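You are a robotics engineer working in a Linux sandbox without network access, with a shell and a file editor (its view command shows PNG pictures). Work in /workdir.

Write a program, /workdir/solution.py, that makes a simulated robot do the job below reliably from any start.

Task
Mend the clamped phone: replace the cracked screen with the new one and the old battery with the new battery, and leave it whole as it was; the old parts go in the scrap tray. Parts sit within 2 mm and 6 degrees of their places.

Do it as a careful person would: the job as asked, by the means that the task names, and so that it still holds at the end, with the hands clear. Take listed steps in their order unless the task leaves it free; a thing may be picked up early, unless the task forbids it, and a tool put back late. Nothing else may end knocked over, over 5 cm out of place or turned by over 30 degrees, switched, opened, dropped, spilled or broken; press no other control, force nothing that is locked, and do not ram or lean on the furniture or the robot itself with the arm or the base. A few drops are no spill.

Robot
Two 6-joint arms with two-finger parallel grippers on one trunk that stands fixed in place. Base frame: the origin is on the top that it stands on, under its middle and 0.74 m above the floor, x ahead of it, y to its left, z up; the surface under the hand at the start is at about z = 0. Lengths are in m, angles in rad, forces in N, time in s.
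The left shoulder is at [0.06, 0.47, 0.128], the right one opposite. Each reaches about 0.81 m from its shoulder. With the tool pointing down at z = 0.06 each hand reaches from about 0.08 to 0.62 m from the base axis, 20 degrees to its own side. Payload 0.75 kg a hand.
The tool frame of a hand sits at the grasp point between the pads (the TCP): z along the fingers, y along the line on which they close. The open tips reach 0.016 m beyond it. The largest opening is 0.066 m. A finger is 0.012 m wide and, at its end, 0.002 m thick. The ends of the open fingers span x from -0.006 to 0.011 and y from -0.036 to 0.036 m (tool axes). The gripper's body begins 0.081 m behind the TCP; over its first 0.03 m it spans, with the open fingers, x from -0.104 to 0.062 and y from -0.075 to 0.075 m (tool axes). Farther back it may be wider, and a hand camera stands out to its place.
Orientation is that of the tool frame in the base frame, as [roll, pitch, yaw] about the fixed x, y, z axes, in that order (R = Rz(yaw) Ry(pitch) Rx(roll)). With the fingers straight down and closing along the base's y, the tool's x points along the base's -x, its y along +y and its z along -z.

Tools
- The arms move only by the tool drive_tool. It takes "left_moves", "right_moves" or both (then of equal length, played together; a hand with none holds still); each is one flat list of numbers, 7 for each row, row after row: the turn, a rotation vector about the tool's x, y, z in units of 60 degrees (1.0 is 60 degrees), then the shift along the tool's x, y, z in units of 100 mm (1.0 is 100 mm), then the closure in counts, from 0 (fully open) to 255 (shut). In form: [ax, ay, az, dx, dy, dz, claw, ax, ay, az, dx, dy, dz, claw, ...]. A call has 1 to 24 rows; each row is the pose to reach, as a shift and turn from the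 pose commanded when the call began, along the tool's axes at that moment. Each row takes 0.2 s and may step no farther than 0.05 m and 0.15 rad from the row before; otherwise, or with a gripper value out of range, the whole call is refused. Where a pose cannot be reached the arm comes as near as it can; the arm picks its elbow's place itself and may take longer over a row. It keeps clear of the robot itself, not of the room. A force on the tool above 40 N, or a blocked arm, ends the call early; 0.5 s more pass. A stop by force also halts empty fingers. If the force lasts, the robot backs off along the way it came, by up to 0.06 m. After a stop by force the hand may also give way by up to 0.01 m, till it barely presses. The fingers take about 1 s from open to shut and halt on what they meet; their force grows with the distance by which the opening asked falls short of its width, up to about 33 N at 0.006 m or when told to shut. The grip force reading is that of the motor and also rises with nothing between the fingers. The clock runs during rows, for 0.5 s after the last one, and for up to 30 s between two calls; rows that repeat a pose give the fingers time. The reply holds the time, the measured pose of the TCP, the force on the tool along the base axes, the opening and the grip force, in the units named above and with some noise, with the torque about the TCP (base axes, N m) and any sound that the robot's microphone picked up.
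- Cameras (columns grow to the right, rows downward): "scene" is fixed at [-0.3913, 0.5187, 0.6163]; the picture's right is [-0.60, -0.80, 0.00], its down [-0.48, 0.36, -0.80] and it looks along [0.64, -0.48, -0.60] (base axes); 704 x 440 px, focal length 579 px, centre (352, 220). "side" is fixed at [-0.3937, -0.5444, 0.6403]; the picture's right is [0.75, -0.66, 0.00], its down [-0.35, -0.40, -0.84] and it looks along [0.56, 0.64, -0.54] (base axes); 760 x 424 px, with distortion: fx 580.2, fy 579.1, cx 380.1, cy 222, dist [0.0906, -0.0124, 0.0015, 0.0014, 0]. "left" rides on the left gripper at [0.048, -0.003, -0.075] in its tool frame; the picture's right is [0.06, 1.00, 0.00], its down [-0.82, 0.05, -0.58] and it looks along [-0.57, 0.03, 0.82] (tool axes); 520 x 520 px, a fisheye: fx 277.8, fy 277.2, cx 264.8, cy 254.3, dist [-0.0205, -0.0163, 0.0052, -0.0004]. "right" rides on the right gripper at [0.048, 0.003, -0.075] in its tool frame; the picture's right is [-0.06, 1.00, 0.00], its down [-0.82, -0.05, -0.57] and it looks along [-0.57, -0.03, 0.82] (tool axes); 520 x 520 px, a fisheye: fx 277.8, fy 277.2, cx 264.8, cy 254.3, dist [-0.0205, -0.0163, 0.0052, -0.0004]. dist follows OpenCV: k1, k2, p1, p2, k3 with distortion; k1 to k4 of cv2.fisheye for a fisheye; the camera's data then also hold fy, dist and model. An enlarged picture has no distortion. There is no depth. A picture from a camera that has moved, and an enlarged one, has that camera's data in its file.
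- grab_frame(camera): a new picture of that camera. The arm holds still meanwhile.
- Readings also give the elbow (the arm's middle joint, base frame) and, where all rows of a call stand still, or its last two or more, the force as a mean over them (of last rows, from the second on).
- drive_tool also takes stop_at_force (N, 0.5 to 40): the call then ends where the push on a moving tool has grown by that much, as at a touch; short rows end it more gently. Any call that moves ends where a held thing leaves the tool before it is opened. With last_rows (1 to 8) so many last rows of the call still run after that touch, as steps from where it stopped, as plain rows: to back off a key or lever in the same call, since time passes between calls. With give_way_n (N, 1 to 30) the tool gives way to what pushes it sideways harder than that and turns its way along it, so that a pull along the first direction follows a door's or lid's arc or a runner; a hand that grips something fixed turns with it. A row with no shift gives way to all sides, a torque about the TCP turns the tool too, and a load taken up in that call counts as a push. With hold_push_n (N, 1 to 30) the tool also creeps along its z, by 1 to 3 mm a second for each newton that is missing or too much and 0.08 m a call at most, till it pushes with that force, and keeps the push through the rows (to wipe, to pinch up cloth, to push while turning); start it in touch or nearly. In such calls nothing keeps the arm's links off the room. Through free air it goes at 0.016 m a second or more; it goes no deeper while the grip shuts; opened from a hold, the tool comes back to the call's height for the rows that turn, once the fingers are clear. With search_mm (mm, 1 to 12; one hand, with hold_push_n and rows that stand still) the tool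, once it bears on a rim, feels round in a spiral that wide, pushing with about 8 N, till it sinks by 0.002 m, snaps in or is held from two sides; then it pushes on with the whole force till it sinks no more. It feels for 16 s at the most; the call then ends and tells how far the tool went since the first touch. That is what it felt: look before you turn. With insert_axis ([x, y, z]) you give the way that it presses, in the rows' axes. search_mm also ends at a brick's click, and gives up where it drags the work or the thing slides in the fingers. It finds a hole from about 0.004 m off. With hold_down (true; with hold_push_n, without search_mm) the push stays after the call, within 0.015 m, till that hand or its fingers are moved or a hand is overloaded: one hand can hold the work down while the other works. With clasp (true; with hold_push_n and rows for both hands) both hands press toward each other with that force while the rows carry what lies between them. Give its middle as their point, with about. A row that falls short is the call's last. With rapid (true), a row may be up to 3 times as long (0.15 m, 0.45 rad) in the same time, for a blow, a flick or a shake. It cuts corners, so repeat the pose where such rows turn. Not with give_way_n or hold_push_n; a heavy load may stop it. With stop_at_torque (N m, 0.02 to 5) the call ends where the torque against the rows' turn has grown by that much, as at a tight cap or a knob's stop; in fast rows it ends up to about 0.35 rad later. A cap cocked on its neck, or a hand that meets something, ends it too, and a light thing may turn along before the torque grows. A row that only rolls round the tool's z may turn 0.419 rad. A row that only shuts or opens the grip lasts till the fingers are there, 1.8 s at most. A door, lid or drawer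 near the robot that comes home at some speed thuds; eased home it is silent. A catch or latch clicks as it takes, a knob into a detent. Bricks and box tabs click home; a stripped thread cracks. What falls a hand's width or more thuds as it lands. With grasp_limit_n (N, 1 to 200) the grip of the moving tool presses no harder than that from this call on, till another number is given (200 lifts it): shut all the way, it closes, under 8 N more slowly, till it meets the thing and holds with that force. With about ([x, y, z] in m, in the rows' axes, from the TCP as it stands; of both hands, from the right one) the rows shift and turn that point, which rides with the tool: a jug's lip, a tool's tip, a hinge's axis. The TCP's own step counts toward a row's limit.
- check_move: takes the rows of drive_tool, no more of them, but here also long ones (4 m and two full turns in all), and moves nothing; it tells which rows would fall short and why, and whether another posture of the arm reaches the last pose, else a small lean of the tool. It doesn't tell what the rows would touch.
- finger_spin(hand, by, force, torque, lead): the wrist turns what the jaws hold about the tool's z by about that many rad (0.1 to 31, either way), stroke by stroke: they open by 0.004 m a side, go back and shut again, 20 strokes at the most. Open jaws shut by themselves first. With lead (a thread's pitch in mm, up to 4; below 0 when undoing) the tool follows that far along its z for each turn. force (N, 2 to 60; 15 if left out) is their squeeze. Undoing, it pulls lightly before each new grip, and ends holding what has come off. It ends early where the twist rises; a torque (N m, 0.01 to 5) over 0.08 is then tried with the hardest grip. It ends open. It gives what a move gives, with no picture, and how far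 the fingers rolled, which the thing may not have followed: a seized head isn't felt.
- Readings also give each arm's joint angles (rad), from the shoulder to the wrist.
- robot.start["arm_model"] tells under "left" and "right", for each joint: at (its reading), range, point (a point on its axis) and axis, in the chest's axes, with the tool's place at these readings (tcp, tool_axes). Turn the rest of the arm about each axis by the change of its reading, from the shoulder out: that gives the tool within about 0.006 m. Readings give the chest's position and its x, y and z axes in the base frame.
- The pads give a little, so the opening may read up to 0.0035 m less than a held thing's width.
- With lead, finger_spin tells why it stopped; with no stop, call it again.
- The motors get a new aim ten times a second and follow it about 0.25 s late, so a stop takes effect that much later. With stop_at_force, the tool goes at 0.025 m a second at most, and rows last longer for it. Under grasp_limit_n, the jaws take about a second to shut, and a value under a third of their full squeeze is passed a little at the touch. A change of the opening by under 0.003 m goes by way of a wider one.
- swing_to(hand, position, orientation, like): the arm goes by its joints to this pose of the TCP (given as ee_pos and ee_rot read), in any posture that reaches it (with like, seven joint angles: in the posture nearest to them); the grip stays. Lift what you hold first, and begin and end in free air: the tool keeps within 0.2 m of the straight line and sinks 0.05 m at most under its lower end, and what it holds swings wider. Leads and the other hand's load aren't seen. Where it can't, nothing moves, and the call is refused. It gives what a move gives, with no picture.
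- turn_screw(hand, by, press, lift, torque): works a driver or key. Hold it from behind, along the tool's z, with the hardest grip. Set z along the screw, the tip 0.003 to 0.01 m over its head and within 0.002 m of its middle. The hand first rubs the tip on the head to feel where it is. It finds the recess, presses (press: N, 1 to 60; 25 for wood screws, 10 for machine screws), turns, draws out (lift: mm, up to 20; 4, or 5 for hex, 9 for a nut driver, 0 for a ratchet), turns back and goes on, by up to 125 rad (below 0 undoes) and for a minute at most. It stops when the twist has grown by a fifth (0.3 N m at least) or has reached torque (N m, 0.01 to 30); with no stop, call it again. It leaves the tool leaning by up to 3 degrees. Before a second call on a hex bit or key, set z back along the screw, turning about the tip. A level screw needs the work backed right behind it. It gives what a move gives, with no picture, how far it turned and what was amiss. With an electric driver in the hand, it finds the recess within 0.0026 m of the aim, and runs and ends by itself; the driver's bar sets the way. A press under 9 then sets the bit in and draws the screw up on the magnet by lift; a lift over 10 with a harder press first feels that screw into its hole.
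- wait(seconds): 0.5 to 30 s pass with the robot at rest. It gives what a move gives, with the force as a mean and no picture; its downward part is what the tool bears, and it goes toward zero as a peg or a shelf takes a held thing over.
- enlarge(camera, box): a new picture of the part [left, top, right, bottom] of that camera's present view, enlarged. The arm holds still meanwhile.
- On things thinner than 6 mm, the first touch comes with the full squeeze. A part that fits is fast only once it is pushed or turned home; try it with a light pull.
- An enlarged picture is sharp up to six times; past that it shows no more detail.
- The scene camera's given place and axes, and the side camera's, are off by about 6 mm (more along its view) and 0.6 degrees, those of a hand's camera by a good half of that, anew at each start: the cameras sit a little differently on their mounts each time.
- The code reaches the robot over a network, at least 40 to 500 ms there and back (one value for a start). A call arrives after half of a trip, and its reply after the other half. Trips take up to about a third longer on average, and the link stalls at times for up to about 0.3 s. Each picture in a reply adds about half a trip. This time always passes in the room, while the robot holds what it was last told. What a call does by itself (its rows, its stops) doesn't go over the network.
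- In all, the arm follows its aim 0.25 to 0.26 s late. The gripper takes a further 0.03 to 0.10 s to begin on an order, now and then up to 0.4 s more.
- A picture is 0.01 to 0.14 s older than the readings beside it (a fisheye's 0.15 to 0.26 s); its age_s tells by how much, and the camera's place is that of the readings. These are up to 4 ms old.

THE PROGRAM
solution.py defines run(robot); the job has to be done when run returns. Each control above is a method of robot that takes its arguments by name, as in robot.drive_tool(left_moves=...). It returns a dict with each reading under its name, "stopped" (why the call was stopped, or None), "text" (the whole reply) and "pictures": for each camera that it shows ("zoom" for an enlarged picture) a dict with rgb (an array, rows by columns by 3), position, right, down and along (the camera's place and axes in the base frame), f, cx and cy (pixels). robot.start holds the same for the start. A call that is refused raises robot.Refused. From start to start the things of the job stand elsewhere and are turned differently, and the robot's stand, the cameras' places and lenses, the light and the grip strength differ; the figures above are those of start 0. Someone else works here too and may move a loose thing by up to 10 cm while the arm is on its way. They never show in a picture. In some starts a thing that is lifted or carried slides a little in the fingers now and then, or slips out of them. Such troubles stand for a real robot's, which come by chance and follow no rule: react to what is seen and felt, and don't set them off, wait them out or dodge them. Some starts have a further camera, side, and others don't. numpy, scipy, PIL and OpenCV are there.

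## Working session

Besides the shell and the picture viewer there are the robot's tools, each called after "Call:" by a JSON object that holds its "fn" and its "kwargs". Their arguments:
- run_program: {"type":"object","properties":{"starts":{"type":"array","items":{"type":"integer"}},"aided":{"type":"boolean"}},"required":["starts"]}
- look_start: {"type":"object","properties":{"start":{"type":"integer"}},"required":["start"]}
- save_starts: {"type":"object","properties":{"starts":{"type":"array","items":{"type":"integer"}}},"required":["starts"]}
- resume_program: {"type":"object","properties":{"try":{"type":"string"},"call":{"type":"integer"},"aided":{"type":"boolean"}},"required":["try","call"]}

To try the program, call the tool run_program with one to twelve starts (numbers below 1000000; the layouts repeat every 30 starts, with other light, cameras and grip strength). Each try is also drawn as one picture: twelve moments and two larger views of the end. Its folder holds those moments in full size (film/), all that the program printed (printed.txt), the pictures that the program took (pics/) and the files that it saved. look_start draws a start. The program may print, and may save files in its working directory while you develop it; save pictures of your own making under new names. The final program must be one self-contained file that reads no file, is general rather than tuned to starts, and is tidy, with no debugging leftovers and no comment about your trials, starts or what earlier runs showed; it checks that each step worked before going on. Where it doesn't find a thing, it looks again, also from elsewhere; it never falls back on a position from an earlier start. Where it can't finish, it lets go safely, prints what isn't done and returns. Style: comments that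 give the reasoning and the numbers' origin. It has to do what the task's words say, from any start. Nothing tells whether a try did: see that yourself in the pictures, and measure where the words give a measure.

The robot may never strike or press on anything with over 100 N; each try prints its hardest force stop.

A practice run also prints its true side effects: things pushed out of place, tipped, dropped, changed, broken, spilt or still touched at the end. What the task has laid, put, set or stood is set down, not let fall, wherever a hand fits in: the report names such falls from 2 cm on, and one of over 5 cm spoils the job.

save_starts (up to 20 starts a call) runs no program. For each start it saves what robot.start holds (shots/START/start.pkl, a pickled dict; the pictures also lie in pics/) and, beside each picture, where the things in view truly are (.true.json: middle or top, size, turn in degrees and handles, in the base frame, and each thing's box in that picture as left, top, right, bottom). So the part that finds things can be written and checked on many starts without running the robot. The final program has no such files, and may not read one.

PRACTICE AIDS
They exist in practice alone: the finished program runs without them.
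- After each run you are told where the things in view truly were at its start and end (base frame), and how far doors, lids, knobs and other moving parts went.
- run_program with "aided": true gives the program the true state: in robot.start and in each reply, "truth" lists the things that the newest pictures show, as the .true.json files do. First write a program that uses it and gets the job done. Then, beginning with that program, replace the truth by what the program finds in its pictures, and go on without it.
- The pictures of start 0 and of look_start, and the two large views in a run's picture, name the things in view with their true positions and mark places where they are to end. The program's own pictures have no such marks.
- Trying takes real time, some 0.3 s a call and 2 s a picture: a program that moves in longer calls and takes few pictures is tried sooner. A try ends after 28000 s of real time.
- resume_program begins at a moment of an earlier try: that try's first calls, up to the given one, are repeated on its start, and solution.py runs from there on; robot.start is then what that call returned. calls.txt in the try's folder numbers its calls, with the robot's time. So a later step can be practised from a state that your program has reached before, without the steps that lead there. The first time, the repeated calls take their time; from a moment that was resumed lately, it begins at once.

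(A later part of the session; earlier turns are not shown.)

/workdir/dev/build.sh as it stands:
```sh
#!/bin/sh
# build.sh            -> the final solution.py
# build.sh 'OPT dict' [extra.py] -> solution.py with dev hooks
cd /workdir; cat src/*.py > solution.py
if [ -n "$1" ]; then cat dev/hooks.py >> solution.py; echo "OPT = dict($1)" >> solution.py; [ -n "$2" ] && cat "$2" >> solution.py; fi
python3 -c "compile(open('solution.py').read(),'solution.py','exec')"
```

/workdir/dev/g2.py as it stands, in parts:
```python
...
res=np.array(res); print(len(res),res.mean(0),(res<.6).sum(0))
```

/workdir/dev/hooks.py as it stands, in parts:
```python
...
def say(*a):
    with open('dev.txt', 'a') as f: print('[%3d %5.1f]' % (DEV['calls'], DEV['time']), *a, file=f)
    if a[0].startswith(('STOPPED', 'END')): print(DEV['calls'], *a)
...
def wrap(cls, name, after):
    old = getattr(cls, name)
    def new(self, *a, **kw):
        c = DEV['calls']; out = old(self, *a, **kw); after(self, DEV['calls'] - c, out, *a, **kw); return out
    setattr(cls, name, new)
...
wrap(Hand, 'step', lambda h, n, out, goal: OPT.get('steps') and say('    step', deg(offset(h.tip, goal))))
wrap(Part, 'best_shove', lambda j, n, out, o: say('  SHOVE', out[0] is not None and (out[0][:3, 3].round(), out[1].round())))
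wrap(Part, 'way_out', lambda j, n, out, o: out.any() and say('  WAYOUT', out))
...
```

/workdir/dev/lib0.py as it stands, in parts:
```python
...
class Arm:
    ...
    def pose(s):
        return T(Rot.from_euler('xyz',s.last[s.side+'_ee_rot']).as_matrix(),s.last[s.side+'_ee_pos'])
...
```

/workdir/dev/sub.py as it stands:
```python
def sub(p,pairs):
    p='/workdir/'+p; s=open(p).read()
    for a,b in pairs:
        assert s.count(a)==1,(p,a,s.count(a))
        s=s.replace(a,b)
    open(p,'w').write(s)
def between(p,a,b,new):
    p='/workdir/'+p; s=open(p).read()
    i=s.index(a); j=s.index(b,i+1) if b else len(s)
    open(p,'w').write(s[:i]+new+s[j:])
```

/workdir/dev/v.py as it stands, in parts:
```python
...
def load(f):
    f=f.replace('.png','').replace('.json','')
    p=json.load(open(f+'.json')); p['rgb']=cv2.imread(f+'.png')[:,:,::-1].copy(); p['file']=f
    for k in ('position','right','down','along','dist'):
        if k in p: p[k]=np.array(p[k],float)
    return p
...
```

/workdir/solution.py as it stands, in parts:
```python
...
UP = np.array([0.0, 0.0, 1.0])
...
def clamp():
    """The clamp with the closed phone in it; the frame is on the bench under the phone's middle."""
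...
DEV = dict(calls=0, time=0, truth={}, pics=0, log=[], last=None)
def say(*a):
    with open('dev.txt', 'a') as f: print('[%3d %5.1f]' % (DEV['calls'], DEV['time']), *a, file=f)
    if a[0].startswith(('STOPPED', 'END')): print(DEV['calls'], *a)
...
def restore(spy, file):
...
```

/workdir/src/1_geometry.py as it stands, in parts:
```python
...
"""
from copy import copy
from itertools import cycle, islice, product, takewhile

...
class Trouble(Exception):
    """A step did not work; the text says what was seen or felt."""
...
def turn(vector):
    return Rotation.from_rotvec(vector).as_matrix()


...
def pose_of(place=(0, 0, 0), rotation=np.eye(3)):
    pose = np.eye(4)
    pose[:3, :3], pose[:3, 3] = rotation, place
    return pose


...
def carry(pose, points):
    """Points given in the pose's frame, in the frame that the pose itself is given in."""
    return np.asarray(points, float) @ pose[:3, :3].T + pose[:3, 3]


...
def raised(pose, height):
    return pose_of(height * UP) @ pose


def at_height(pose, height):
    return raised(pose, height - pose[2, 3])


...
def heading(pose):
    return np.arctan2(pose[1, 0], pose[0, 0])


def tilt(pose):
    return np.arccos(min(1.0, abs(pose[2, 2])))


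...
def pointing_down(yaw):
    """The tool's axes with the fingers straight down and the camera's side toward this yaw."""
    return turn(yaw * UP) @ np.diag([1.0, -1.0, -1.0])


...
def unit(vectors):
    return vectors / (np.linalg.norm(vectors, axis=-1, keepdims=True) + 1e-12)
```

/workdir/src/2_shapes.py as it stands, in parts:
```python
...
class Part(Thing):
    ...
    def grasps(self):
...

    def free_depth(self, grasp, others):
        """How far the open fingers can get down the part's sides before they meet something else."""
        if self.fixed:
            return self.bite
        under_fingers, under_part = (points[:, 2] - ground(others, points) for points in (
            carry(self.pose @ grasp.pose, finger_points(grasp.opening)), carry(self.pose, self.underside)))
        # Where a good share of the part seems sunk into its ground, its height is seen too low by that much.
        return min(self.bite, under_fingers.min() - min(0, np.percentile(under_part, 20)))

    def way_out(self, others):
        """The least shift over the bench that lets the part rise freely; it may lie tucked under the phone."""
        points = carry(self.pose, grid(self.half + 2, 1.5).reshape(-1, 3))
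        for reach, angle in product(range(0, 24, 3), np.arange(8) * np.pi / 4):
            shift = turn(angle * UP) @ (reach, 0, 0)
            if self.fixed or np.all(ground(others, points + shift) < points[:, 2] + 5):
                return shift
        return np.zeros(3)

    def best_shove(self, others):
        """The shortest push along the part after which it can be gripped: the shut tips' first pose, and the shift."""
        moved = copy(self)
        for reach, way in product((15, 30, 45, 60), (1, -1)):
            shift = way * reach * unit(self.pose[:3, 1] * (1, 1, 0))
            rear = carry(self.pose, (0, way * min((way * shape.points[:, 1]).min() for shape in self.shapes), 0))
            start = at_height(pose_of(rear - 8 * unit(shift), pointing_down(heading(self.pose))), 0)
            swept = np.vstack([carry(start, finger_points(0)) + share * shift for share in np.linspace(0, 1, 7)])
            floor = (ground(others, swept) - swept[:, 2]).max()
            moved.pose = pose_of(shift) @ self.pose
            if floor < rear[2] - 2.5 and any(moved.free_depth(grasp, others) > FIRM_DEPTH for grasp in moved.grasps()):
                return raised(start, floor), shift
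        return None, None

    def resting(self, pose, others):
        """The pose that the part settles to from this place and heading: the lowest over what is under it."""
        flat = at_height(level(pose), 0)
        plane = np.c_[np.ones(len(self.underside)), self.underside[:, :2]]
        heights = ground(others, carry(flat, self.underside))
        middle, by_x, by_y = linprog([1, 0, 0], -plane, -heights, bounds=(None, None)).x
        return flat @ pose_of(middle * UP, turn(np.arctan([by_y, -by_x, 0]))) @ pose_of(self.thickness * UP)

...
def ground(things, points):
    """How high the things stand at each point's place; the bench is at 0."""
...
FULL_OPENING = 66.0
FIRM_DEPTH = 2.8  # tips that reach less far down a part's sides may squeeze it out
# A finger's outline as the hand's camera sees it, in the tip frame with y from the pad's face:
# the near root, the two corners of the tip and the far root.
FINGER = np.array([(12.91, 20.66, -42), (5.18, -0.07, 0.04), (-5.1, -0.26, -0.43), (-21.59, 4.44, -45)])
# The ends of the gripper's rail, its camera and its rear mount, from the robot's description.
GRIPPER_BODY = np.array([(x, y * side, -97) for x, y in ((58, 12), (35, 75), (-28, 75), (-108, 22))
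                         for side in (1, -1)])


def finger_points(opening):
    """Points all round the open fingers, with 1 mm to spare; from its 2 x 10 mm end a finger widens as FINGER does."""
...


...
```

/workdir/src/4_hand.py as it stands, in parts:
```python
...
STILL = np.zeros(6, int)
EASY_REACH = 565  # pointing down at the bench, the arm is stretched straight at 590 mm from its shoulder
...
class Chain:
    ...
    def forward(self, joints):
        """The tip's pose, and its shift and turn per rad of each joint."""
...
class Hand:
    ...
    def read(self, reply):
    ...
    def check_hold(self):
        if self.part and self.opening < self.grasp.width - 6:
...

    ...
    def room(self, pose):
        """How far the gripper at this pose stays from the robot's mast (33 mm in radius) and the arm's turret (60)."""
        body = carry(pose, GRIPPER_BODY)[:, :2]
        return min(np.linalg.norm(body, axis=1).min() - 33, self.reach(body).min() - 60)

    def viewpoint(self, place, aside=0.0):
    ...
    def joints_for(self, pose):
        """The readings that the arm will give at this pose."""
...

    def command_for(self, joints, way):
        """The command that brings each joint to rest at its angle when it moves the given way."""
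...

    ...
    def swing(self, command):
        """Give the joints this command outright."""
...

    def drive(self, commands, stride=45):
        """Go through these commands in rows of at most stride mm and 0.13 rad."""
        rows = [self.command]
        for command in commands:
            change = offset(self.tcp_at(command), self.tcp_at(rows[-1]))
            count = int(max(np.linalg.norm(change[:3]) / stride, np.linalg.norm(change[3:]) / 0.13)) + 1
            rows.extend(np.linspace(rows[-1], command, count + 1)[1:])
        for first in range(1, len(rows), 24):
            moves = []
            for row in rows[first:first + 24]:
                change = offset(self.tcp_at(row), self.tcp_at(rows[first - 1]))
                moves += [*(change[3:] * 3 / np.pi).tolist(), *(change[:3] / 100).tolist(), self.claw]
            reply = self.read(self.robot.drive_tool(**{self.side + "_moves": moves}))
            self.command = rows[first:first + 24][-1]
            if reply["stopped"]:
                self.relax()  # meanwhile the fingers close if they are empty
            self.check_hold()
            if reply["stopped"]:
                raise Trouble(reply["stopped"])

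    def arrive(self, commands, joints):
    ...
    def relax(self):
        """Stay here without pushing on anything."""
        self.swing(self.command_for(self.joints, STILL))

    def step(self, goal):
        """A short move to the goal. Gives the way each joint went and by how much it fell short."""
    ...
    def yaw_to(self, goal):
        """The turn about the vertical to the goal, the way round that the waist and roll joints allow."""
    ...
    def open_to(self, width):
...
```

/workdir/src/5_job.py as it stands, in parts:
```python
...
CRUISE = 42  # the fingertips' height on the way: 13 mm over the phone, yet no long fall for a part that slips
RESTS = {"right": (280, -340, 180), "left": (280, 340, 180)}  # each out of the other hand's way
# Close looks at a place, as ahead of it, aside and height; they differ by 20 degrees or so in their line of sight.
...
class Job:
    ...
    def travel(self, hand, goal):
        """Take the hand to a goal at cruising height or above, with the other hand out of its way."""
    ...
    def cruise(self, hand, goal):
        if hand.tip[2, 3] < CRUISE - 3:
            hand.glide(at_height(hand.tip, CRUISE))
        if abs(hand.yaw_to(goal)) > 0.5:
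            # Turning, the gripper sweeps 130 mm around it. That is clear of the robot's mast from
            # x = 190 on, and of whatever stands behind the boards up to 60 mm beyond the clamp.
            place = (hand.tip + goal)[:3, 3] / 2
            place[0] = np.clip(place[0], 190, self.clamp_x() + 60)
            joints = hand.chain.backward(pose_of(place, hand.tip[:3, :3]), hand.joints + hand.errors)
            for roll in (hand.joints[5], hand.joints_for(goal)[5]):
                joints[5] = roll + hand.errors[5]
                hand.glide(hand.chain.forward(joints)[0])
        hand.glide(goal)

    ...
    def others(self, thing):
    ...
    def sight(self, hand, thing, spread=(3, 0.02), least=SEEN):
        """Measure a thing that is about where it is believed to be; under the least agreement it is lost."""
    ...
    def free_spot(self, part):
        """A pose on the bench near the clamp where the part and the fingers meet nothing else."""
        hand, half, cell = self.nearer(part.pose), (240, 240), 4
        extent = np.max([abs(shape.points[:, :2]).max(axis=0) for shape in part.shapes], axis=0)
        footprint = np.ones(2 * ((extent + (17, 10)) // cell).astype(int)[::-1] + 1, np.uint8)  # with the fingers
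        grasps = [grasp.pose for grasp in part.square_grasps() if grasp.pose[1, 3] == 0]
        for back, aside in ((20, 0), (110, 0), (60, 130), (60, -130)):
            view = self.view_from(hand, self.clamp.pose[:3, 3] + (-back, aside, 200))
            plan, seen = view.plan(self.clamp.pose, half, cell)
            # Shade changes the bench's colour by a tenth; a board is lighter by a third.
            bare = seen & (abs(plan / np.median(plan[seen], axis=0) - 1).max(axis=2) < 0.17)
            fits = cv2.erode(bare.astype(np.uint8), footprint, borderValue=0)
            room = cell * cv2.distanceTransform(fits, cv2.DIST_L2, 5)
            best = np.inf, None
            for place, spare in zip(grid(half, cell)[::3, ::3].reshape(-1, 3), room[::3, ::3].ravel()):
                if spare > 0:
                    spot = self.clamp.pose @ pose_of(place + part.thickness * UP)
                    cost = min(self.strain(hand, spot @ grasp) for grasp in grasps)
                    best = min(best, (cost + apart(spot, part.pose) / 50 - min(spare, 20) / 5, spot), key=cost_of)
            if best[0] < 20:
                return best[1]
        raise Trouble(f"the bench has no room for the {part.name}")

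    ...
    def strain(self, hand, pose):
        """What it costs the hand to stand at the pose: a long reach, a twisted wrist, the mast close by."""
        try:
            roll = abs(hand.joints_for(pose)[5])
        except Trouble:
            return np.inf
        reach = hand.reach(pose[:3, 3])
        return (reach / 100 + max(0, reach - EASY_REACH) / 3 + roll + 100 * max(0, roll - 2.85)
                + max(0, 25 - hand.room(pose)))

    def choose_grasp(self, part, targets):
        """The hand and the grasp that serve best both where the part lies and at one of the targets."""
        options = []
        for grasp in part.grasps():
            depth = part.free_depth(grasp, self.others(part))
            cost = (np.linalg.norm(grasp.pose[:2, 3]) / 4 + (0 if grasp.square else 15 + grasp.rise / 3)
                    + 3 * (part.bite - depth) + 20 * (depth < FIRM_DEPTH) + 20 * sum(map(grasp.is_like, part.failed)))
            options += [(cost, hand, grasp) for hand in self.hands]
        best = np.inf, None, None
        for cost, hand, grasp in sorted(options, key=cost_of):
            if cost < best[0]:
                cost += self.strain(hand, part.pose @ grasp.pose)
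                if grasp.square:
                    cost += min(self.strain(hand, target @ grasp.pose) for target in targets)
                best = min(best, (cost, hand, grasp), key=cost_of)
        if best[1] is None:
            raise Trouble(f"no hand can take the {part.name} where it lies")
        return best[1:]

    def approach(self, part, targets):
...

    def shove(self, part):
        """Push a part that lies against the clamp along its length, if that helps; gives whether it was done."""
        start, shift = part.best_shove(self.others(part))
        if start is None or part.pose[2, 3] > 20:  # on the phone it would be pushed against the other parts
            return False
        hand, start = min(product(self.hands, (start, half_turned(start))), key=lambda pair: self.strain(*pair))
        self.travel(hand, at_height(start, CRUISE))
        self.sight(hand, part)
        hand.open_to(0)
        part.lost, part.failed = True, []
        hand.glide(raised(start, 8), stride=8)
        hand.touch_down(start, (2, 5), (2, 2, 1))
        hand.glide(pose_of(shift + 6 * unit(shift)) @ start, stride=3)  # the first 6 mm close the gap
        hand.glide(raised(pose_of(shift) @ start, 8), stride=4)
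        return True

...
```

```bash
cd /workdir; python3 - <<'E'
import pickle,glob,collections
keys=collections.Counter()
for f in sorted(glob.glob('runs/0[3-5]*/log.pkl')):
    try: L=pickle.load(open(f,'rb'))
    except Exception as e: continue
    L=L['log'] if isinstance(L,dict) else L
    n=0
    for e in L:
        if len(e)!=4: break
        c,name,kw,r=e
        if name=='check_move': continue
        for k in r:
            keys[k]+=1
            if 'reach' in k:
                n+=1
                if n<3: print(f,c,name,r[k])
print({k:v for k,v in keys.items() if v<8000})
E
python3 - <<'E'
import json,glob
import numpy as np
for s in range(30):
    T={}
    for f in glob.glob(f'/workdir/shots/{s}/**/*.true.json',recursive=True):
        d=json.load(open(f)); d=d if isinstance(d,list) else d.get('things',d)
        for t in d:
            if 'centre' in t: T[t['name']]=t
    print(s,[(n[4:],[round(1000*v) for v in T[n]['centre'][:2]],round(1000*np.hypot(*T[n]['centre'][:2]))) for n in ('new screen','new battery') if n in T])
E
```

```text
runs/056_start72/log.pkl 387 drive_tool row 6 (row 6: the arm would meet the robot's body; short by 0.021 m and 0.052 rad)
runs/056_start72/log.pkl 427 drive_tool row 9 (row 9: the arm would meet the robot's body; short by 0.014 m and 0.017 rad)
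{'taken': 7876, '1.16 times; it has an f, cx and cy of its own': 27, 'heard': 432, 'stopped in row 17 (right hand)': 1, '1.22 times; it has an f, cx and cy of its own': 10, '0.94 times; it has an f, cx and cy of its own': 2, '1.26 times; it has an f, cx and cy of its own': 12, '2.39 times; it has an f, cx and cy of its own': 6, '2.05 times; it has an f, cx and cy of its own': 26, '1.94 times; it has an f, cx and cy of its own': 42, '1.79 times; it has an f, cx and cy of its own': 38, '1.78 times; it has an f, cx and cy of its own': 37, '2.66 times; it has an f, cx and cy of its own': 19, '3.35 times; it has an f, cx and cy of its own': 3, '2.91 times; it has an f, cx and cy of its own': 14, '2.80 times; it has an f, cx and cy of its own': 39, '2.59 times; it has an f, cx and cy of its own': 22, '2.56 times; it has an f, cx and cy of its own': 8, '3.82 times; it has an f, cx and cy of its own': 1, '2.03 times; it has an f, cx and cy of its own': 23, '1.85 times; it has an f, cx and cy of its own': 56, '1.66 times; it has an f, cx and cy of its own': 43, '1.69 times; it has an f, cx and cy of its own': 47, '1.67 times; it has an f, cx and cy of its own': 40, '2.31 times; it has an f, cx and cy of its own': 10, '1.95 times; it has an f, cx and cy of its own': 36, '1.54 times; it has an f, cx and cy of its own': 18, '1.57 times; it has an f, cx and cy of its own': 12, '1.89 times; it has an f, cx and cy of its own': 44, '3.58 times; it has an f, cx and cy of its own': 6, '2.88 times; it has an f, cx and cy of its own': 12, '2.71 times; it has an f, cx and cy of its own': 21, '2.57 times; it has an f, cx and cy of its own': 28, '2.54 times; it has an f, cx and cy of its own': 10, '2.55 times; it has an f, cx and cy of its own': 14, '3.21 times; it has an f, cx and cy of its own':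 1, '3.12 times; it has an f, cx and cy of its own': 10, '3.26 times; it has an f, cx and cy of its own': 7, '2.00 times; it has an f, cx and cy of its own': 26, '1.74 times; it has an f, cx and cy of its own': 50, '1.73 times; it has an f, cx and cy of its own': 51, '2.34 times; it has an f, cx and cy of its own': 11, '1.15 times; it has an f, cx and cy of its own': 25, '0.98 times; it has an f, cx and cy of its own': 7, '1.37 times; it has an f, cx and cy of its own': 12, '1.19 times; it has an f, cx and cy of its own': 23, '1.17 times; it has an f, cx and cy of its own': 16, '1.09 times; it has an f, cx and cy of its own': 17, '1.10 times; it has an f, cx and cy of its own': 9, '1.43 times; it has an f, cx and cy of its own': 2, '2.60 times; it has an f, cx and cy of its own': 18, '2.21 times; it has an f, cx and cy of its own': 14, '2.12 times; it has an f, cx and cy of its own': 31, '1.93 times; it has an f, cx and cy of its own': 47, '2.97 times; it has an f, cx and cy of its own': 23, '3.63 times; it has an f, cx and cy of its own': 4, '3.15 times; it has an f, cx and cy of its own': 5, '2.98 times; it has an f, cx and cy of its own': 15, '2.78 times; it has an f, cx and cy of its own': 42, '2.79 times; it has an f, cx and cy of its own': 44, '2.76 times; it has an f, cx and cy of its own': 39, '3.96 times; it has an f, cx and cy of its own': 4, '2.33 times; it has an f, cx and cy of its own': 9, '2.10 times; it has an f, cx and cy of its own': 28, '2.07 times; it has an f, cx and cy of its own': 29, '1.97 times; it has an f, cx and cy of its own': 44, '2.44 times; it has an f, cx and cy of its own': 10, '2.15 times; it has an f, cx and cy of its own': 16, '1.96 times; it has an f, cx and cy of its own': 36, '1.80 times; it has an f, cx and cy of its own': 62, '2.14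 times; it has an f, cx and cy of its own': 34, '3.85 times; it has an f, cx and cy of its own': 3, '3.13 times; it has an f, cx and cy of its own': 8, '3.02 times; it has an f, cx and cy of its own': 9, '2.82 times; it has an f, cx and cy of its own': 23, '3.52 times; it has an f, cx and cy of its own': 10, '2.85 times; it has an f, cx and cy of its own': 24, '2.17 times; it has an f, cx and cy of its own': 11, '2.11 times; it has an f, cx and cy of its own': 21, '2.47 times; it has an f, cx and cy of its own': 12, '1.28 times; it has an f, cx and cy of its own': 15, '1.01 times; it has an f, cx and cy of its own': 13, '1.13 times; it has an f, cx and cy of its own': 15, '1.05 times; it has an f, cx and cy of its own': 11, '2.38 times; it has an f, cx and cy of its own': 12, '1.92 times; it has an f, cx and cy of its own': 34, '1.76 times; it has an f, cx and cy of its own': 44, '2.75 times; it has an f, cx and cy of its own': 13, '2.58 times; it has an f, cx and cy of its own': 16, '3.90 times; it has an f, cx and cy of its own': 1, '1.88 times; it has an f, cx and cy of its own': 58, '1.71 times; it has an f, cx and cy of its own': 36, '1.60 times; it has an f, cx and cy of its own': 18, '1.50 times; it has an f, cx and cy of its own': 4, '1.48 times; it has an f, cx and cy of its own': 1, '2.08 times; it has an f, cx and cy of its own': 33, '1.64 times; it has an f, cx and cy of its own': 24, '1.56 times; it has an f, cx and cy of its own': 12, '1.53 times; it has an f, cx and cy of its own': 11, '1.51 times; it has an f, cx and cy of its own': 5, '1.52 times; it has an f, cx and cy of its own': 14, '3.69 times; it has an f, cx and cy of its own': 7, '2.83 times; it has an f, cx and cy of its own': 24, '3.27 times; it has an f, cx and cy of its own': 7, '2.50 times;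 it has an f, cx and cy of its own': 13, '2.02 times; it has an f, cx and cy of its own': 28, '1.75 times; it has an f, cx and cy of its own': 28, '1.77 times; it has an f, cx and cy of its own': 44, '1.03 times; it has an f, cx and cy of its own': 20, '1.23 times; it has an f, cx and cy of its own': 15, '1.83 times; it has an f, cx and cy of its own': 41, '1.84 times; it has an f, cx and cy of its own': 46, '2.67 times; it has an f, cx and cy of its own': 29, '3.55 times; it has an f, cx and cy of its own': 12, '3.16 times; it has an f, cx and cy of its own': 6, '2.81 times; it has an f, cx and cy of its own': 27, '4.08 times; it has an f, cx and cy of its own': 3, '1.68 times; it has an f, cx and cy of its own': 35, '1.58 times; it has an f, cx and cy of its own': 10, '1.61 times; it has an f, cx and cy of its own': 16, '2.20 times; it has an f, cx and cy of its own': 15, '2.01 times; it has an f, cx and cy of its own': 28, '3.93 times; it has an f, cx and cy of its own': 4, '2.95 times; it has an f, cx and cy of its own': 20, '2.84 times; it has an f, cx and cy of its own': 9, '2.73 times; it has an f, cx and cy of its own': 17, '3.49 times; it has an f, cx and cy of its own': 7, '2.61 times; it has an f, cx and cy of its own': 22, '1.99 times; it has an f, cx and cy of its own': 26, '1.29 times; it has an f, cx and cy of its own': 10, '0.95 times; it has an f, cx and cy of its own': 5, '1.02 times; it has an f, cx and cy of its own': 13, '1.00 times; it has an f, cx and cy of its own': 8, '2.72 times; it has an f, cx and cy of its own': 29, '2.35 times; it has an f, cx and cy of its own': 7, '2.22 times; it has an f, cx and cy of its own': 13, '2.06 times; it has an f, cx and cy of its own': 26, '3.73 times; it has an f, cx and cy of its own': 3, '3.32 times; it has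 an f, cx and cy of its own': 6, '3.14 times; it has an f, cx and cy of its own': 5, '2.93 times; it has an f, cx and cy of its own': 16, '4.30 times; it has an f, cx and cy of its own': 1, '2.23 times; it has an f, cx and cy of its own': 9, '1.86 times; it has an f, cx and cy of its own': 30, '4.17 times; it has an f, cx and cy of its own': 1, '3.28 times; it has an f, cx and cy of its own': 5, '2.92 times; it has an f, cx and cy of its own': 7, '3.62 times; it has an f, cx and cy of its own': 3, '2.32 times; it has an f, cx and cy of its own': 9, '2.26 times; it has an f, cx and cy of its own': 10, '2.90 times; it has an f, cx and cy of its own': 9, '2.30 times; it has an f, cx and cy of its own': 9, '2.09 times; it has an f, cx and cy of its own': 25, '1.33 times; it has an f, cx and cy of its own': 8, '1.11 times; it has an f, cx and cy of its own': 10, '0.96 times; it has an f, cx and cy of its own': 5, '1.25 times; it has an f, cx and cy of its own': 11, '1.90 times; it has an f, cx and cy of its own': 46, '3.08 times; it has an f, cx and cy of its own': 10, '4.05 times; it has an f, cx and cy of its own': 4, '1.82 times; it has an f, cx and cy of its own': 30, '1.72 times; it has an f, cx and cy of its own': 32, '3.92 times; it has an f, cx and cy of its own': 2, '2.96 times; it has an f, cx and cy of its own': 21, '3.46 times; it has an f, cx and cy of its own': 3, '3.30 times; it has an f, cx and cy of its own': 8, '2.16 times; it has an f, cx and cy of its own': 20, '2.45 times; it has an f, cx and cy of its own': 8, '1.14 times; it has an f, cx and cy of its own': 19, '1.27 times; it has an f, cx and cy of its own': 8, '3.39 times; it has an f, cx and cy of its own': 8, '2.65 times; it has an f, cx and cy of its own': 26, '2.63 times; it has an f, cx and cy of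 its own': 33, '3.87 times; it has an f, cx and cy of its own': 6, '1.70 times; it has an f, cx and cy of its own': 42, '2.29 times; it has an f, cx and cy of its own': 10, '1.63 times; it has an f, cx and cy of its own': 23, '1.59 times; it has an f, cx and cy of its own': 14, '3.83 times; it has an f, cx and cy of its own': 6, '2.94 times; it has an f, cx and cy of its own': 15, '1.04 times; it has an f, cx and cy of its own': 15, '2.13 times; it has an f, cx and cy of its own': 27, '3.43 times; it has an f, cx and cy of its own': 6, '2.86 times; it has an f, cx and cy of its own': 17, '2.68 times; it has an f, cx and cy of its own': 22, '2.70 times; it has an f, cx and cy of its own': 38, '3.98 times; it has an f, cx and cy of its own': 3, '2.24 times; it has an f, cx and cy of its own': 9, '2.19 times; it has an f, cx and cy of its own': 18, '1.81 times; it has an f, cx and cy of its own': 41, '3.79 times; it has an f, cx and cy of its own': 2, '2.99 times; it has an f, cx and cy of its own': 16, '2.87 times; it has an f, cx and cy of its own': 9, '3.38 times; it has an f, cx and cy of its own': 6, '2.62 times; it has an f, cx and cy of its own': 26, '1.06 times; it has an f, cx and cy of its own': 11, 'stopped in row 7 (right hand)': 1, '1.24 times; it has an f, cx and cy of its own': 16, '1.07 times; it has an f, cx and cy of its own': 14, '1.65 times; it has an f, cx and cy of its own': 31, '3.78 times; it has an f, cx and cy of its own': 5, '2.64 times; it has an f, cx and cy of its own': 21, '3.36 times; it has an f, cx and cy of its own': 3, '1.91 times; it has an f, cx and cy of its own': 30, '2.74 times; it has an f, cx and cy of its own': 34, '3.57 times; it has an f, cx and cy of its own': 4, '3.10 times; it has an f, cx and cy of its own': 4, '4.14 times;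 it has an f, cx and cy of its own': 2, '2.28 times; it has an f, cx and cy of its own': 8, '2.36 times; it has an f, cx and cy of its own': 15, '2.18 times; it has an f, cx and cy of its own': 12, '2.04 times; it has an f, cx and cy of its own': 29, '3.89 times; it has an f, cx and cy of its own': 3, '2.77 times; it has an f, cx and cy of its own': 30, '1.21 times; it has an f, cx and cy of its own': 18, '2.53 times; it has an f, cx and cy of its own': 21, '3.74 times; it has an f, cx and cy of its own': 3, '2.25 times; it has an f, cx and cy of its own': 20, '3.68 times; it has an f, cx and cy of its own': 2, '2.51 times; it has an f, cx and cy of its own': 12, '2.52 times; it has an f, cx and cy of its own': 21, '3.18 times; it has an f, cx and cy of its own': 6, '2.48 times; it has an f, cx and cy of its own': 10, '1.87 times; it has an f, cx and cy of its own': 33, '2.42 times; it has an f, cx and cy of its own': 7, '3.41 times; it has an f, cx and cy of its own': 7, '3.95 times; it has an f, cx and cy of its own': 7, '3.45 times; it has an f, cx and cy of its own': 2, '1.12 times; it has an f, cx and cy of its own': 23, '3.54 times; it has an f, cx and cy of its own': 2, '3.56 times; it has an f, cx and cy of its own': 6, 'stopped (right hand)': 1, '3.53 times; it has an f, cx and cy of its own': 3, '3.06 times; it has an f, cx and cy of its own': 7, '2.27 times; it has an f, cx and cy of its own': 10, '1.34 times; it has an f, cx and cy of its own': 9, '1.98 times; it has an f, cx and cy of its own': 29, '2.89 times; it has an f, cx and cy of its own': 12, '2.41 times; it has an f, cx and cy of its own': 9, '3.81 times; it has an f, cx and cy of its own': 5, '2.46 times; it has an f, cx and cy of its own': 12, '3.40 times; it has an f, cx and cy of its own': 6, '3.44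 times; it has an f, cx and cy of its own': 6, '3.51 times; it has an f, cx and cy of its own': 5, '1.18 times; it has an f, cx and cy of its own': 12, '2.69 times; it has an f, cx and cy of its own': 25, '2.37 times; it has an f, cx and cy of its own': 11, '2.49 times; it has an f, cx and cy of its own': 5, '3.64 times; it has an f, cx and cy of its own': 6, '3.17 times; it has an f, cx and cy of its own': 3, '3.03 times; it has an f, cx and cy of its own': 7, '3.01 times; it has an f, cx and cy of its own': 14, '4.10 times; it has an f, cx and cy of its own': 1, '1.62 times; it has an f, cx and cy of its own': 19, '3.99 times; it has an f, cx and cy of its own': 2, '3.04 times; it has an f, cx and cy of its own': 5, '1.40 times; it has an f, cx and cy of its own': 7, '1.42 times; it has an f, cx and cy of its own': 5, '3.48 times; it has an f, cx and cy of its own': 6, '3.77 times; it has an f, cx and cy of its own': 4, '3.94 times; it has an f, cx and cy of its own': 3, '3.09 times; it has an f, cx and cy of its own': 7, '3.47 times; it has an f, cx and cy of its own': 3, '4.32 times; it has an f, cx and cy of its own': 1, '4.23 times; it has an f, cx and cy of its own': 1, '3.67 times; it has an f, cx and cy of its own': 2, '4.40 times; it has an f, cx and cy of its own': 1, '3.00 times; it has an f, cx and cy of its own': 9, '1.20 times; it has an f, cx and cy of its own': 15, '1.32 times; it has an f, cx and cy of its own': 6, '1.47 times; it has an f, cx and cy of its own': 5, '1.44 times; it has an f, cx and cy of its own': 4, '1.36 times; it has an f, cx and cy of its own': 10, 'stops so far': 443, 'stopped in row 5 (right hand)': 1, '1.31 times; it has an f, cx and cy of its own': 9, '1.08 times; it has an f, cx and cy of its own': 10, '1.38 times; it has an f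, cx and cy of its own': 2, '1.35 times; it has an f, cx and cy of its own': 5, '1.46 times; it has an f, cx and cy of its own': 4, '1.30 times; it has an f, cx and cy of its own': 9, '1.45 times; it has an f, cx and cy of its own': 5, 'stopped in row 4 (left hand)': 2, '3.75 times; it has an f, cx and cy of its own': 3, '1.55 times; it has an f, cx and cy of its own': 7, '3.71 times; it has an f, cx and cy of its own': 2, 'stopped in row 8 (left hand)': 1, '0.97 times; it has an f, cx and cy of its own': 4, '3.22 times; it has an f, cx and cy of its own': 1, '4.19 times; it has an f, cx and cy of its own': 1, '4.07 times; it has an f, cx and cy of its own': 3, '3.29 times; it has an f, cx and cy of its own': 3, '1.49 times; it has an f, cx and cy of its own': 2, '1.39 times; it has an f, cx and cy of its own': 7, '2.40 times; it has an f, cx and cy of its own': 6, 'stopped in row 13 (right hand)': 1, '3.59 times; it has an f, cx and cy of its own': 3, '3.97 times; it has an f, cx and cy of its own': 4, '1.41 times; it has an f, cx and cy of its own': 1, 'stopped in row 10 (right hand)': 2, '0.99 times; it has an f, cx and cy of its own': 8, '4.02 times; it has an f, cx and cy of its own': 6, '3.80 times; it has an f, cx and cy of its own': 3, '3.05 times; it has an f, cx and cy of its own': 4, '4.00 times; it has an f, cx and cy of its own': 8, '3.42 times; it has an f, cx and cy of its own': 4, '2.43 times; it has an f, cx and cy of its own': 7, '3.60 times; it has an f, cx and cy of its own': 3, '3.24 times; it has an f, cx and cy of its own': 2, '4.24 times; it has an f, cx and cy of its own': 1, '4.06 times; it has an f, cx and cy of its own': 2, '4.09 times; it has an f, cx and cy of its own': 1, '3.11 times; it has an f, cx and cy of its own': 2, 'stopped in row 5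 (left hand)': 1, '4.21 times; it has an f, cx and cy of its own': 1, '3.07 times; it has an f, cx and cy of its own': 9, '4.03 times; it has an f, cx and cy of its own': 2, '3.50 times; it has an f, cx and cy of its own': 2, '3.86 times; it has an f, cx and cy of its own': 4, '3.34 times; it has an f, cx and cy of its own': 2, '3.33 times; it has an f, cx and cy of its own': 2, 'stopped in row 8 (right hand)': 1, 'stopped in row 10 (left hand)': 1, '3.61 times; it has an f, cx and cy of its own': 1, '3.91 times; it has an f, cx and cy of its own': 2, '4.01 times; it has an f, cx and cy of its own': 3, '3.88 times; it has an f, cx and cy of its own': 3, '4.12 times; it has an f, cx and cy of its own': 1, '0.93 times; it has an f, cx and cy of its own': 1, '3.19 times; it has an f, cx and cy of its own': 1, '4.25 times; it has an f, cx and cy of its own': 1, '4.16 times; it has an f, cx and cy of its own': 1, '3.20 times; it has an f, cx and cy of its own': 4, '4.04 times; it has an f, cx and cy of its own': 2, '3.65 times; it has an f, cx and cy of its own': 2, '4.43 times; it has an f, cx and cy of its own': 1, '3.72 times; it has an f, cx and cy of its own': 3, '0.44 times; it has an f, cx and cy of its own': 3, '0.59 times; it has an f, cx and cy of its own': 4, '3.66 times; it has an f, cx and cy of its own': 1, '3.25 times; it has an f, cx and cy of its own': 1, '0.60 times; it has an f, cx and cy of its own': 5, '3.37 times; it has an f, cx and cy of its own': 1, 'right hand out of reach, approached as far as the arm can': 293, 'left hand out of reach, approached as far as the arm can': 2, '3.84 times; it has an f, cx and cy of its own': 1, 'stopped in row 9 (right hand)': 1, '3.76 times; it has an f, cx and cy of its own': 1, '0.68 times; it has an f, cx and cy of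 its own': 1, '0.67 times; it has an f, cx and cy of its own': 2, 'stopped in row 6 (left hand)': 1}
0 [('screen', [51, 234], 239), ('battery', [226, 227], 320)]
1 [('screen', [416, 300], 513), ('battery', [304, 269], 406)]
2 [('screen', [102, 219], 242), ('battery', [281, 222], 358)]
3 [('screen', [172, 58], 182), ('battery', [350, 260], 436)]
4 [('screen', [202, 262], 331), ('battery', [347, 314], 468)]
5 [('screen', [101, 57], 116), ('battery', [258, 192], 322)]
6 [('screen', [68, 240], 249), ('battery', [225, 257], 342)]
7 [('screen', [392, 195], 438), ('battery', [227, 228], 322)]
8 [('screen', [314, 140], 344), ('battery', [342, 246], 421)]
9 [('screen', [232, 180], 294), ('battery', [298, 263], 397)]
10 [('screen', [180, 138], 227), ('battery', [292, 239], 377)]
11 [('screen', [250, 408], 479), ('battery', [314, 317], 446)]
12 [('screen', [87, 178], 198), ('battery', [228, 268], 352)]
13 [('screen', [164, 285], 329), ('battery', [311, 278], 417)]
14 [('screen', [226, -24], 227), ('battery', [280, 205], 347)]
15 [('screen', [176, 39], 180), ('battery', [377, 252], 453)]
16 [('screen', [450, 292], 536), ('battery', [313, 303], 436)]
17 [('screen', [16, 235], 236), ('battery', [183, 292], 345)]
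18 [('screen', [137, 78], 158), ('battery', [299, 273], 405)]
19 [('screen', [136, 241], 277), ('battery', [349, 343], 489)]
20 [('screen', [115, 145], 185), ('battery', [260, 268], 373)]
21 [('screen', [119, -52], 130), ('battery', [328, 254], 415)]
22 [('screen', [207, 121], 240), ('battery', [341, 202], 396)]
23 [('screen', [103, 197], 222), ('battery', [267, 297], 399)]
24 [('screen', [141, -14], 142), ('battery', [238, 256], 350)]
25 [('screen', [469, 167], 498), ('battery', [408, 235], 471)]
26 [('screen', [197, 156], 251), ('battery', [373, 238], 442)]
27 [('screen', [131, -9], 131), ('battery', [188, 256], 318)]
28 [('screen', [105, 65], 123), ('battery', [390, 230], 453)]
29 [('screen', [125, 30], 129), ('battery', [415, 212], 466)]
```

```bash
cd /workdir; cp -r src dev/src_056; python3 - <<'E'
exec(open('/workdir/dev/sub.py').read())
s=open('src/2_shapes.py').read()
a=s.index('    def free_depth(self, grasp, others):'); b=s.index('    def way_out(self, others):')
s=s[:a]+'''    def gaps(self, pose, others):
        """How far the underside's points would be above their ground, at this pose."""
        points = carry(pose, self.underside)
        return points[:, 2] - ground(others, points)

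    def headroom(self, points, others):
        """How far these points can sink before they meet something other than the part."""
        # Where a good share of the part seems sunk into its ground, heights are seen too low by that much.
        return (points[:, 2] - ground(others, points)).min() - min(0, np.percentile(self.gaps(self.pose, others), 20))

    def free_depth(self, grasp, others):
        """How far the open fingers can get down the part's sides."""
        if self.fixed:
            return self.bite
        return min(self.bite, self.headroom(carry(self.pose @ grasp.pose, finger_points(grasp.opening)), others))

'''+s[b:]
a=s.index('    def best_shove(self, others):'); b=s.index('    def resting(self, pose, others):')
s=s[:a]+'''    def shoves(self, others):
        """Pushes along the part's axes that run it into nothing, shortest first.

        Gives for each the shift, the poses that the shut tips may begin from, and those for a firm grip after it.
        """
        moved = copy(self)
        for reach, axis, way in product((15, 30, 45, 60, 80, 100), (1, 0), (1, -1)):
            shift = way * reach * unit(self.pose[:3, axis] * (1, 1, 0))
            moved.pose = pose_of(shift) @ self.pose
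            before, after = (self.gaps(pose, others) for pose in (self.pose, moved.pose))
            if np.mean(after < np.minimum(before, 0) - 3) > 0.03:
                continue
            back = way * min((way * shape.points[:, axis]).min() for shape in self.shapes)
            rear, starts = carry(self.pose, back * np.eye(3)[axis]), []
            for side, lean in product((1, -1), (0, MAST_LEAN)):
                rotation = pointing_down(np.arctan2(side * shift[0], -side * shift[1])) @ turn((0, lean, 0))
                start = pose_of(rear - 8 * unit(shift), rotation)
                swept = np.vstack([carry(start, finger_points(0)) + share * shift for share in np.linspace(0, 1, 9)])
                start = raised(start, -self.headroom(swept, others))
                if start[2, 3] - 6 * lean < rear[2] - 2.5:  # the tips' lower corner meets the part's side
                    starts.append(start)
            yield shift, starts, [moved.pose @ grasp.pose for grasp in moved.grasps()
                                  if starts and moved.free_depth(grasp, others) > FIRM_DEPTH]

'''+s[b:]
open('src/2_shapes.py','w').write(s)
sub('src/2_shapes.py',[('''FIRM_DEPTH = 2.8  # tips that reach less far down a part's sides may squeeze it out
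''','''FIRM_DEPTH = 2.8  # tips that reach less far down a part's sides may squeeze it out
MAST_LEAN = 0.35  # leaning back by this, the tips get 35 mm nearer to the robot's mast, and the rear mount stays high
'''),
('''# The ends of the gripper's rail, its camera and its rear mount, from the robot's description.
GRIPPER_BODY = np.array([(x, y * side, -97) for x, y in ((58, 12), (35, 75), (-28, 75), (-108, 22))
                         for side in (1, -1)])
''','''# The gripper's outline round its camera, the ends of its rail and its rear mount, from the robot's description.
GRIPPER_BODY = np.array([(x, y * side, -97) for side in (1, -1)
                         for x, y in ((58, 12), (35, 75), (-28, 75), (-108, 22))[::side]])
''')])
sub('src/4_hand.py',[('''        body = carry(pose, GRIPPER_BODY)[:, :2]
        return min(np.linalg.norm(body, axis=1).min() - 33, self.reach(body).min() - 60)
''','''        outline = carry(pose, GRIPPER_BODY)[:, :2].astype(np.float32)
        return min(-cv2.pointPolygonTest(outline, axis, True) - radius
                   for axis, radius in (((0, 0), 33), (self.chain.points[0, :2].tolist(), 60)))
'''),
('''            if reply["stopped"]:
                self.relax()  # meanwhile the fingers close if they are empty
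            self.check_hold()
            if reply["stopped"]:
                raise Trouble(reply["stopped"])
''','''            # A row that falls short leaves the robot with another command than the one that was given.
            fault = reply["stopped"] or next((reply[key] for key in reply if "out of reach" in key), None)
            if fault:
                self.relax()  # meanwhile the fingers close if they are empty
            self.check_hold()
            if fault:
                raise Trouble(fault)
'''),
('''        self.swing(self.command_for(self.joints, STILL))

    def step''','''        self.command = self.command_for(self.joints, STILL)
        with suppress(self.robot.Refused):  # hard by the robot's own body, only rows are taken
            self.swing(self.command)

    def step''')])
sub('src/1_geometry.py',[('from copy import copy\n','from contextlib import suppress\nfrom copy import copy\n')])
s=open('src/5_job.py').read()
a=s.index('    def shove(self, part):'); b=s.index('        hand.open_to(0)\n        part.lost, part.failed = True, []')
s=s[:a]+'''    def choose_shove(self, part):
        """The shortest push after which a hand grips the part at ease: the hand, its first pose and the shift."""
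        for shift, starts, grips in part.shoves(self.others(part)):
            if any(self.strain(*pair) < AT_EASE for pair in product(self.hands, grips)):
                options = [(10 * tilt(start) + max(self.strain(hand, pose_of(share * shift) @ start)
                                                   for share in np.linspace(0, 1.1, 5)), hand, start)
                           for hand, start in product(self.hands, starts)]
                cost, hand, start = min(options, key=cost_of)
                if cost < np.inf:
                    return hand, start, shift
        return None

    def shove(self, part):
        """Push a part clear of the clamp or the robot's mast, if there is a way to; gives whether it was done."""
        for _ in range(2):  # the second choice goes by a close look
            choice = part.pose[2, 3] < 20 and self.choose_shove(part)  # on the phone it would meet the other parts
            if not choice:
                return False
            hand, start, shift = choice
            self.travel(hand, at_height(start, CRUISE))
            self.sight(hand, part)
'''+s[b:]
open('src/5_job.py','w').write(s)
sub('src/5_job.py',[('''            roll = abs(hand.joints_for(pose)[5])
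        except Trouble:
            return np.inf
        reach = hand.reach(pose[:3, 3])
        return (reach / 100 + max(0, reach - EASY_REACH) / 3 + roll + 100 * max(0, roll - 2.85)
                + max(0, 25 - hand.room(pose)))
''','''            joints = hand.joints_for(pose)
        except Trouble:
            return np.inf
        reach, roll = hand.reach(pose[:3, 3]), abs(joints[5])
        room = hand.room(hand.chain.forward(joints)[0])  # the robot keeps clear of itself by its readings
        if room < LEAST_ROOM:
            return np.inf
        return reach / 100 + max(0, reach - EASY_REACH) / 3 + roll + 100 * max(0, roll - 2.85) + max(0, 25 - room)
'''),
('''        if best[1] is None:
            raise Trouble(f"no hand can take the {part.name} where it lies")
''','''        if best[1] is None:
            part.lost = self.shove(part) or not part.fixed
            raise Trouble(f"no hand could take the {part.name} where it lay")
'''),
('''        if abs(hand.yaw_to(goal)) > 0.5:
''','''        line = np.linspace(hand.tip, goal, 9)[1:-1]
        if abs(hand.yaw_to(goal)) > 0.5 or min(map(hand.room, line)) < LEAST_ROOM:
'''),
('''                    cost = min(self.strain(hand, spot @ grasp) for grasp in grasps)
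''','''                    cost = min(self.strain(hand, spot @ grasp) for grasp in grasps)
                    cost += max(0, 190 - np.linalg.norm(spot[:2, 3])) / 15  # nearer, the mast rules out some grasps
'''),
('''RESTS = {''','''LEAST_ROOM = 5  # between the gripper and the robot's own body; the arm strays from its command by about that much
AT_EASE = 15  # a strain that leaves some 20 mm both to the robot's body and to the end of the arm's reach
RESTS = {''')])
sub('dev/hooks.py',[("wrap(Part, 'best_shove', lambda j, n, out, o: say('  SHOVE', out[0] is not None and (out[0][:3, 3].round(), out[1].round())))","wrap(Job, 'choose_shove', lambda j, n, out, o: say('  SHOVE', out and (out[0].side, out[1][:3, 3].round(1), round(np.degrees(heading(out[1]))), round(np.degrees(tilt(out[1]))), out[2].round())))")])
E
cat dev/sub.py; dev/build.sh; awk 'length>120' solution.py
```

```text
def sub(p,pairs):
    p='/workdir/'+p; s=open(p).read()
    for a,b in pairs:
        assert s.count(a)==1,(p,a,s.count(a))
        s=s.replace(a,b)
    open(p,'w').write(s)
def between(p,a,b,new):
    p='/workdir/'+p; s=open(p).read()
    i=s.index(a); j=s.index(b,i+1) if b else len(s)
    open(p,'w').write(s[:i]+new+s[j:])
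```

```bash
cd /workdir; python3 - <<'E'
exec(open('/workdir/dev/sub.py').read())
between('src/5_job.py','        for _ in range(2):  # the second choice goes','        hand.open_to(0)\n        part.lost, part.failed','''        choice = part.pose[2, 3] < 20 and self.choose_shove(part)  # on the phone it would meet the other parts
        if not choice:
            return False
        hand, start, _ = choice
        self.travel(hand, at_height(start, CRUISE))
        self.sight(hand, part)
        hand, start, shift = self.choose_shove(part) or choice  # after this close look, another may be better
        self.travel(hand, at_height(start, CRUISE))
''')
sub('src/5_job.py',[('''            part.lost = self.shove(part) or not part.fixed
''','''            self.shove(part)
            part.lost = not part.fixed
''')])
E
dev/build.sh 'draw=0'; cat > dev/k2.py <<'E'
import sys,time,pickle,os
os.chdir('/tmp')
src=open('/workdir/solution.py').read()
exec(src.replace("def say(*a):","def say(*a):\n    return"))
class R: Refused=Exception
S=pickle.load(open('/workdir/runs/056_start72/state8_367.pkl','rb'))
class Fake:
    Refused=KeyError; start=S['start']
spy=Fake(); job=JOB=restore(spy,'/workdir/runs/056_start72/state8_367.pkl')
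job.clamp.pose[0,3]+=float(sys.argv[1])
job.shove=lambda p: False
rng=np.random.default_rng(1)
for part in (job.coil,job.bracket,job.new_battery,job.new_screen):
    keep=part.pose,part.fixed,part.lost
    n=0;res=[]
    while n<25:
        r,phi,yaw=rng.uniform(50,110),rng.uniform(-1.6,1.6),rng.choice([0,0,rng.uniform(0,3.14)])
        part.pose=pose_of((r*np.cos(phi),r*np.sin(phi),part.thickness),turn(yaw*UP)); part.fixed=False; part.failed=[]
        pts=carry(part.pose,part.underside)
        if np.hypot(*pts[:,:2].T).min()<46 or part.gaps(part.pose,job.others(part)).min()<-1: continue
        n+=1; t=time.time()
        try:
            h,g=job.choose_grasp(part,(job.clamp.pose@part.seat,)); out='grasp %s %s room %.0f'%(h.side,g.square,h.room(part.pose@g.pose))
        except Trouble:
            c=job.choose_shove(part); out='SHOVE %s %s tilt %.0f %s'%(c[0].side,c[1][:3,3].round(1),np.degrees(tilt(c[1])),c[2].round()) if c else 'NOTHING'
        res.append(out[:5])
        if not out.startswith('grasp'): print(part.name,part.pose[:2,3].round(),round(np.degrees(yaw)),out,'%.1fs'%(time.time()-t))
    print(part.name,{k:res.count(k) for k in set(res)})
    part.pose,part.fixed,part.lost=keep
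E
python3 dev/k2.py 0
```

```text
coil plate [ 67. -17.] 149 SHOVE left [ 48.6 -46.7   2.1] tilt 20 [23. 39. -0.] 4.4s
coil plate [ 67. -10.] 0 SHOVE left [67.4 24.9  2.1] tilt 20 [ -0. -60.  -0.] 6.3s
coil plate [67. -3.] 176 SHOVE left [68.9 31.8  2.1] tilt 20 [ -5. -80.   0.] 8.2s
coil plate [ 70. -18.] 0 SHOVE left [70.3 16.8  2.1] tilt 20 [ -0. -45.  -0.] 5.3s
coil plate [67. 17.] 0 SHOVE left [ 66.7 -18.3   2.1] tilt 20 [ 0. 45.  0.] 2.7s
coil plate {'grasp': 20, 'SHOVE': 5}
bracket [ 59. -45.] 152 SHOVE left [ 51.9 -58.3   2.1] tilt 20 [37. 71. -0.] 8.2s
bracket [29. 57.] 0 NOTHING 10.6s
bracket [ 65. -22.] 0 SHOVE left [64.7 -7.6  2.1] tilt 20 [ -0. -80.  -0.] 7.0s
bracket [ 1. 62.] 136 NOTHING 9.8s
bracket [  2. -80.] 0 SHOVE right [ 24.8 -80.2   2.1] tilt 20 [-100.   -0.   -0.] 9.6s
bracket [47. 48.] 80 SHOVE right [32.4 50.6  2.1] tilt 20 [ 59. -11.  -0.] 4.1s
bracket [17. 60.] 3 SHOVE left [-5.8 59.   2.1] tilt 20 [60.  3.  0.] 3.5s
bracket [48. 72.] 0 SHOVE left [48.1 56.8  2.1] tilt 20 [ 0. 30.  0.] 1.2s
bracket [72. -5.] 0 SHOVE left [ 72.1 -20.2   2.1] tilt 20 [ 0. 80.  0.] 4.9s
bracket [35. 79.] 0 SHOVE left [34.8 64.1  2.1] tilt 20 [ 0. 45.  0.] 3.8s
bracket [42. 53.] 0 NOTHING 8.5s
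bracket [ 5. 54.] 0 NOTHING 9.7s
bracket [52. 32.] 0 SHOVE left [51.9 17.6  2.1] tilt 20 [ 0. 60.  0.] 4.8s
bracket [ 51. -41.] 18 SHOVE left [ 29.6 -48.2   2.1] tilt 20 [43. 14.  0.] 3.0s
bracket {'NOTHI': 4, 'grasp': 11, 'SHOVE': 10}
new battery [63. 42.] 0 SHOVE left [62.8 -1.7  2.1] tilt 20 [ 0. 15.  0.] 0.4s
new battery [74. -9.] 0 SHOVE left [74.4 48.1  2.1] tilt 20 [ -0. -45.  -0.] 2.1s
new battery [12. 88.] 63 SHOVE left [51.6 67.8  2.1] tilt 20 [-40.  21.   0.] 1.3s
new battery [82. 15.] 0 SHOVE right [ 81.6 -28.8   2.1] tilt 20 [ 0. 45.  0.] 1.8s
new battery [ 51. -42.] 148 SHOVE left [73.9 -4.8  2.1] tilt 20 [-32. -51.   0.] 2.4s
new battery [65. -1.] 0 SHOVE left [ 64.6 -45.2   2.1] tilt 20 [ 0. 60.  0.] 2.4s
new battery [17. 65.] 93 SHOVE left [-40.3  61.9   2.1] tilt 20 [45.  2. -0.] 2.0s
new battery [87. -0.] 0 SHOVE right [ 87.4 -44.4   2.1] tilt 20 [ 0. 45.  0.] 2.1s
new battery [70. 31.] 0 SHOVE left [ 69.6 -12.6   2.1] tilt 20 [ 0. 30.  0.] 1.2s
new battery [ 98. -11.] 0 SHOVE left [98.3 46.4  2.1] tilt 20 [ -0. -30.  -0.] 0.9s
new battery [69.  9.] 0 SHOVE left [ 68.7 -34.8   2.1] tilt 20 [ 0. 45.  0.] 1.3s
new battery {'grasp': 14, 'SHOVE': 11}
new screen [75. -7.] 0 SHOVE left [74.9 67.4  2.1] tilt 20 [ -0. -15.  -0.] 1.5s
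new screen [ 81. -20.] 165 SHOVE right [ 61.8 -91.8   2.1] tilt 20 [ 4. 14. -0.] 2.1s
new screen [83. -1.] 0 SHOVE right [ 82.6 -74.9   2.1] tilt 20 [ 0. 30.  0.] 5.1s
new screen {'grasp': 22, 'SHOVE': 3}
```

```bash
cd /workdir; dev/build.sh "draw=1,draw_below=0.8,auto=['056_start72/state8_353'],more=2"
```

```text
(no output)
```

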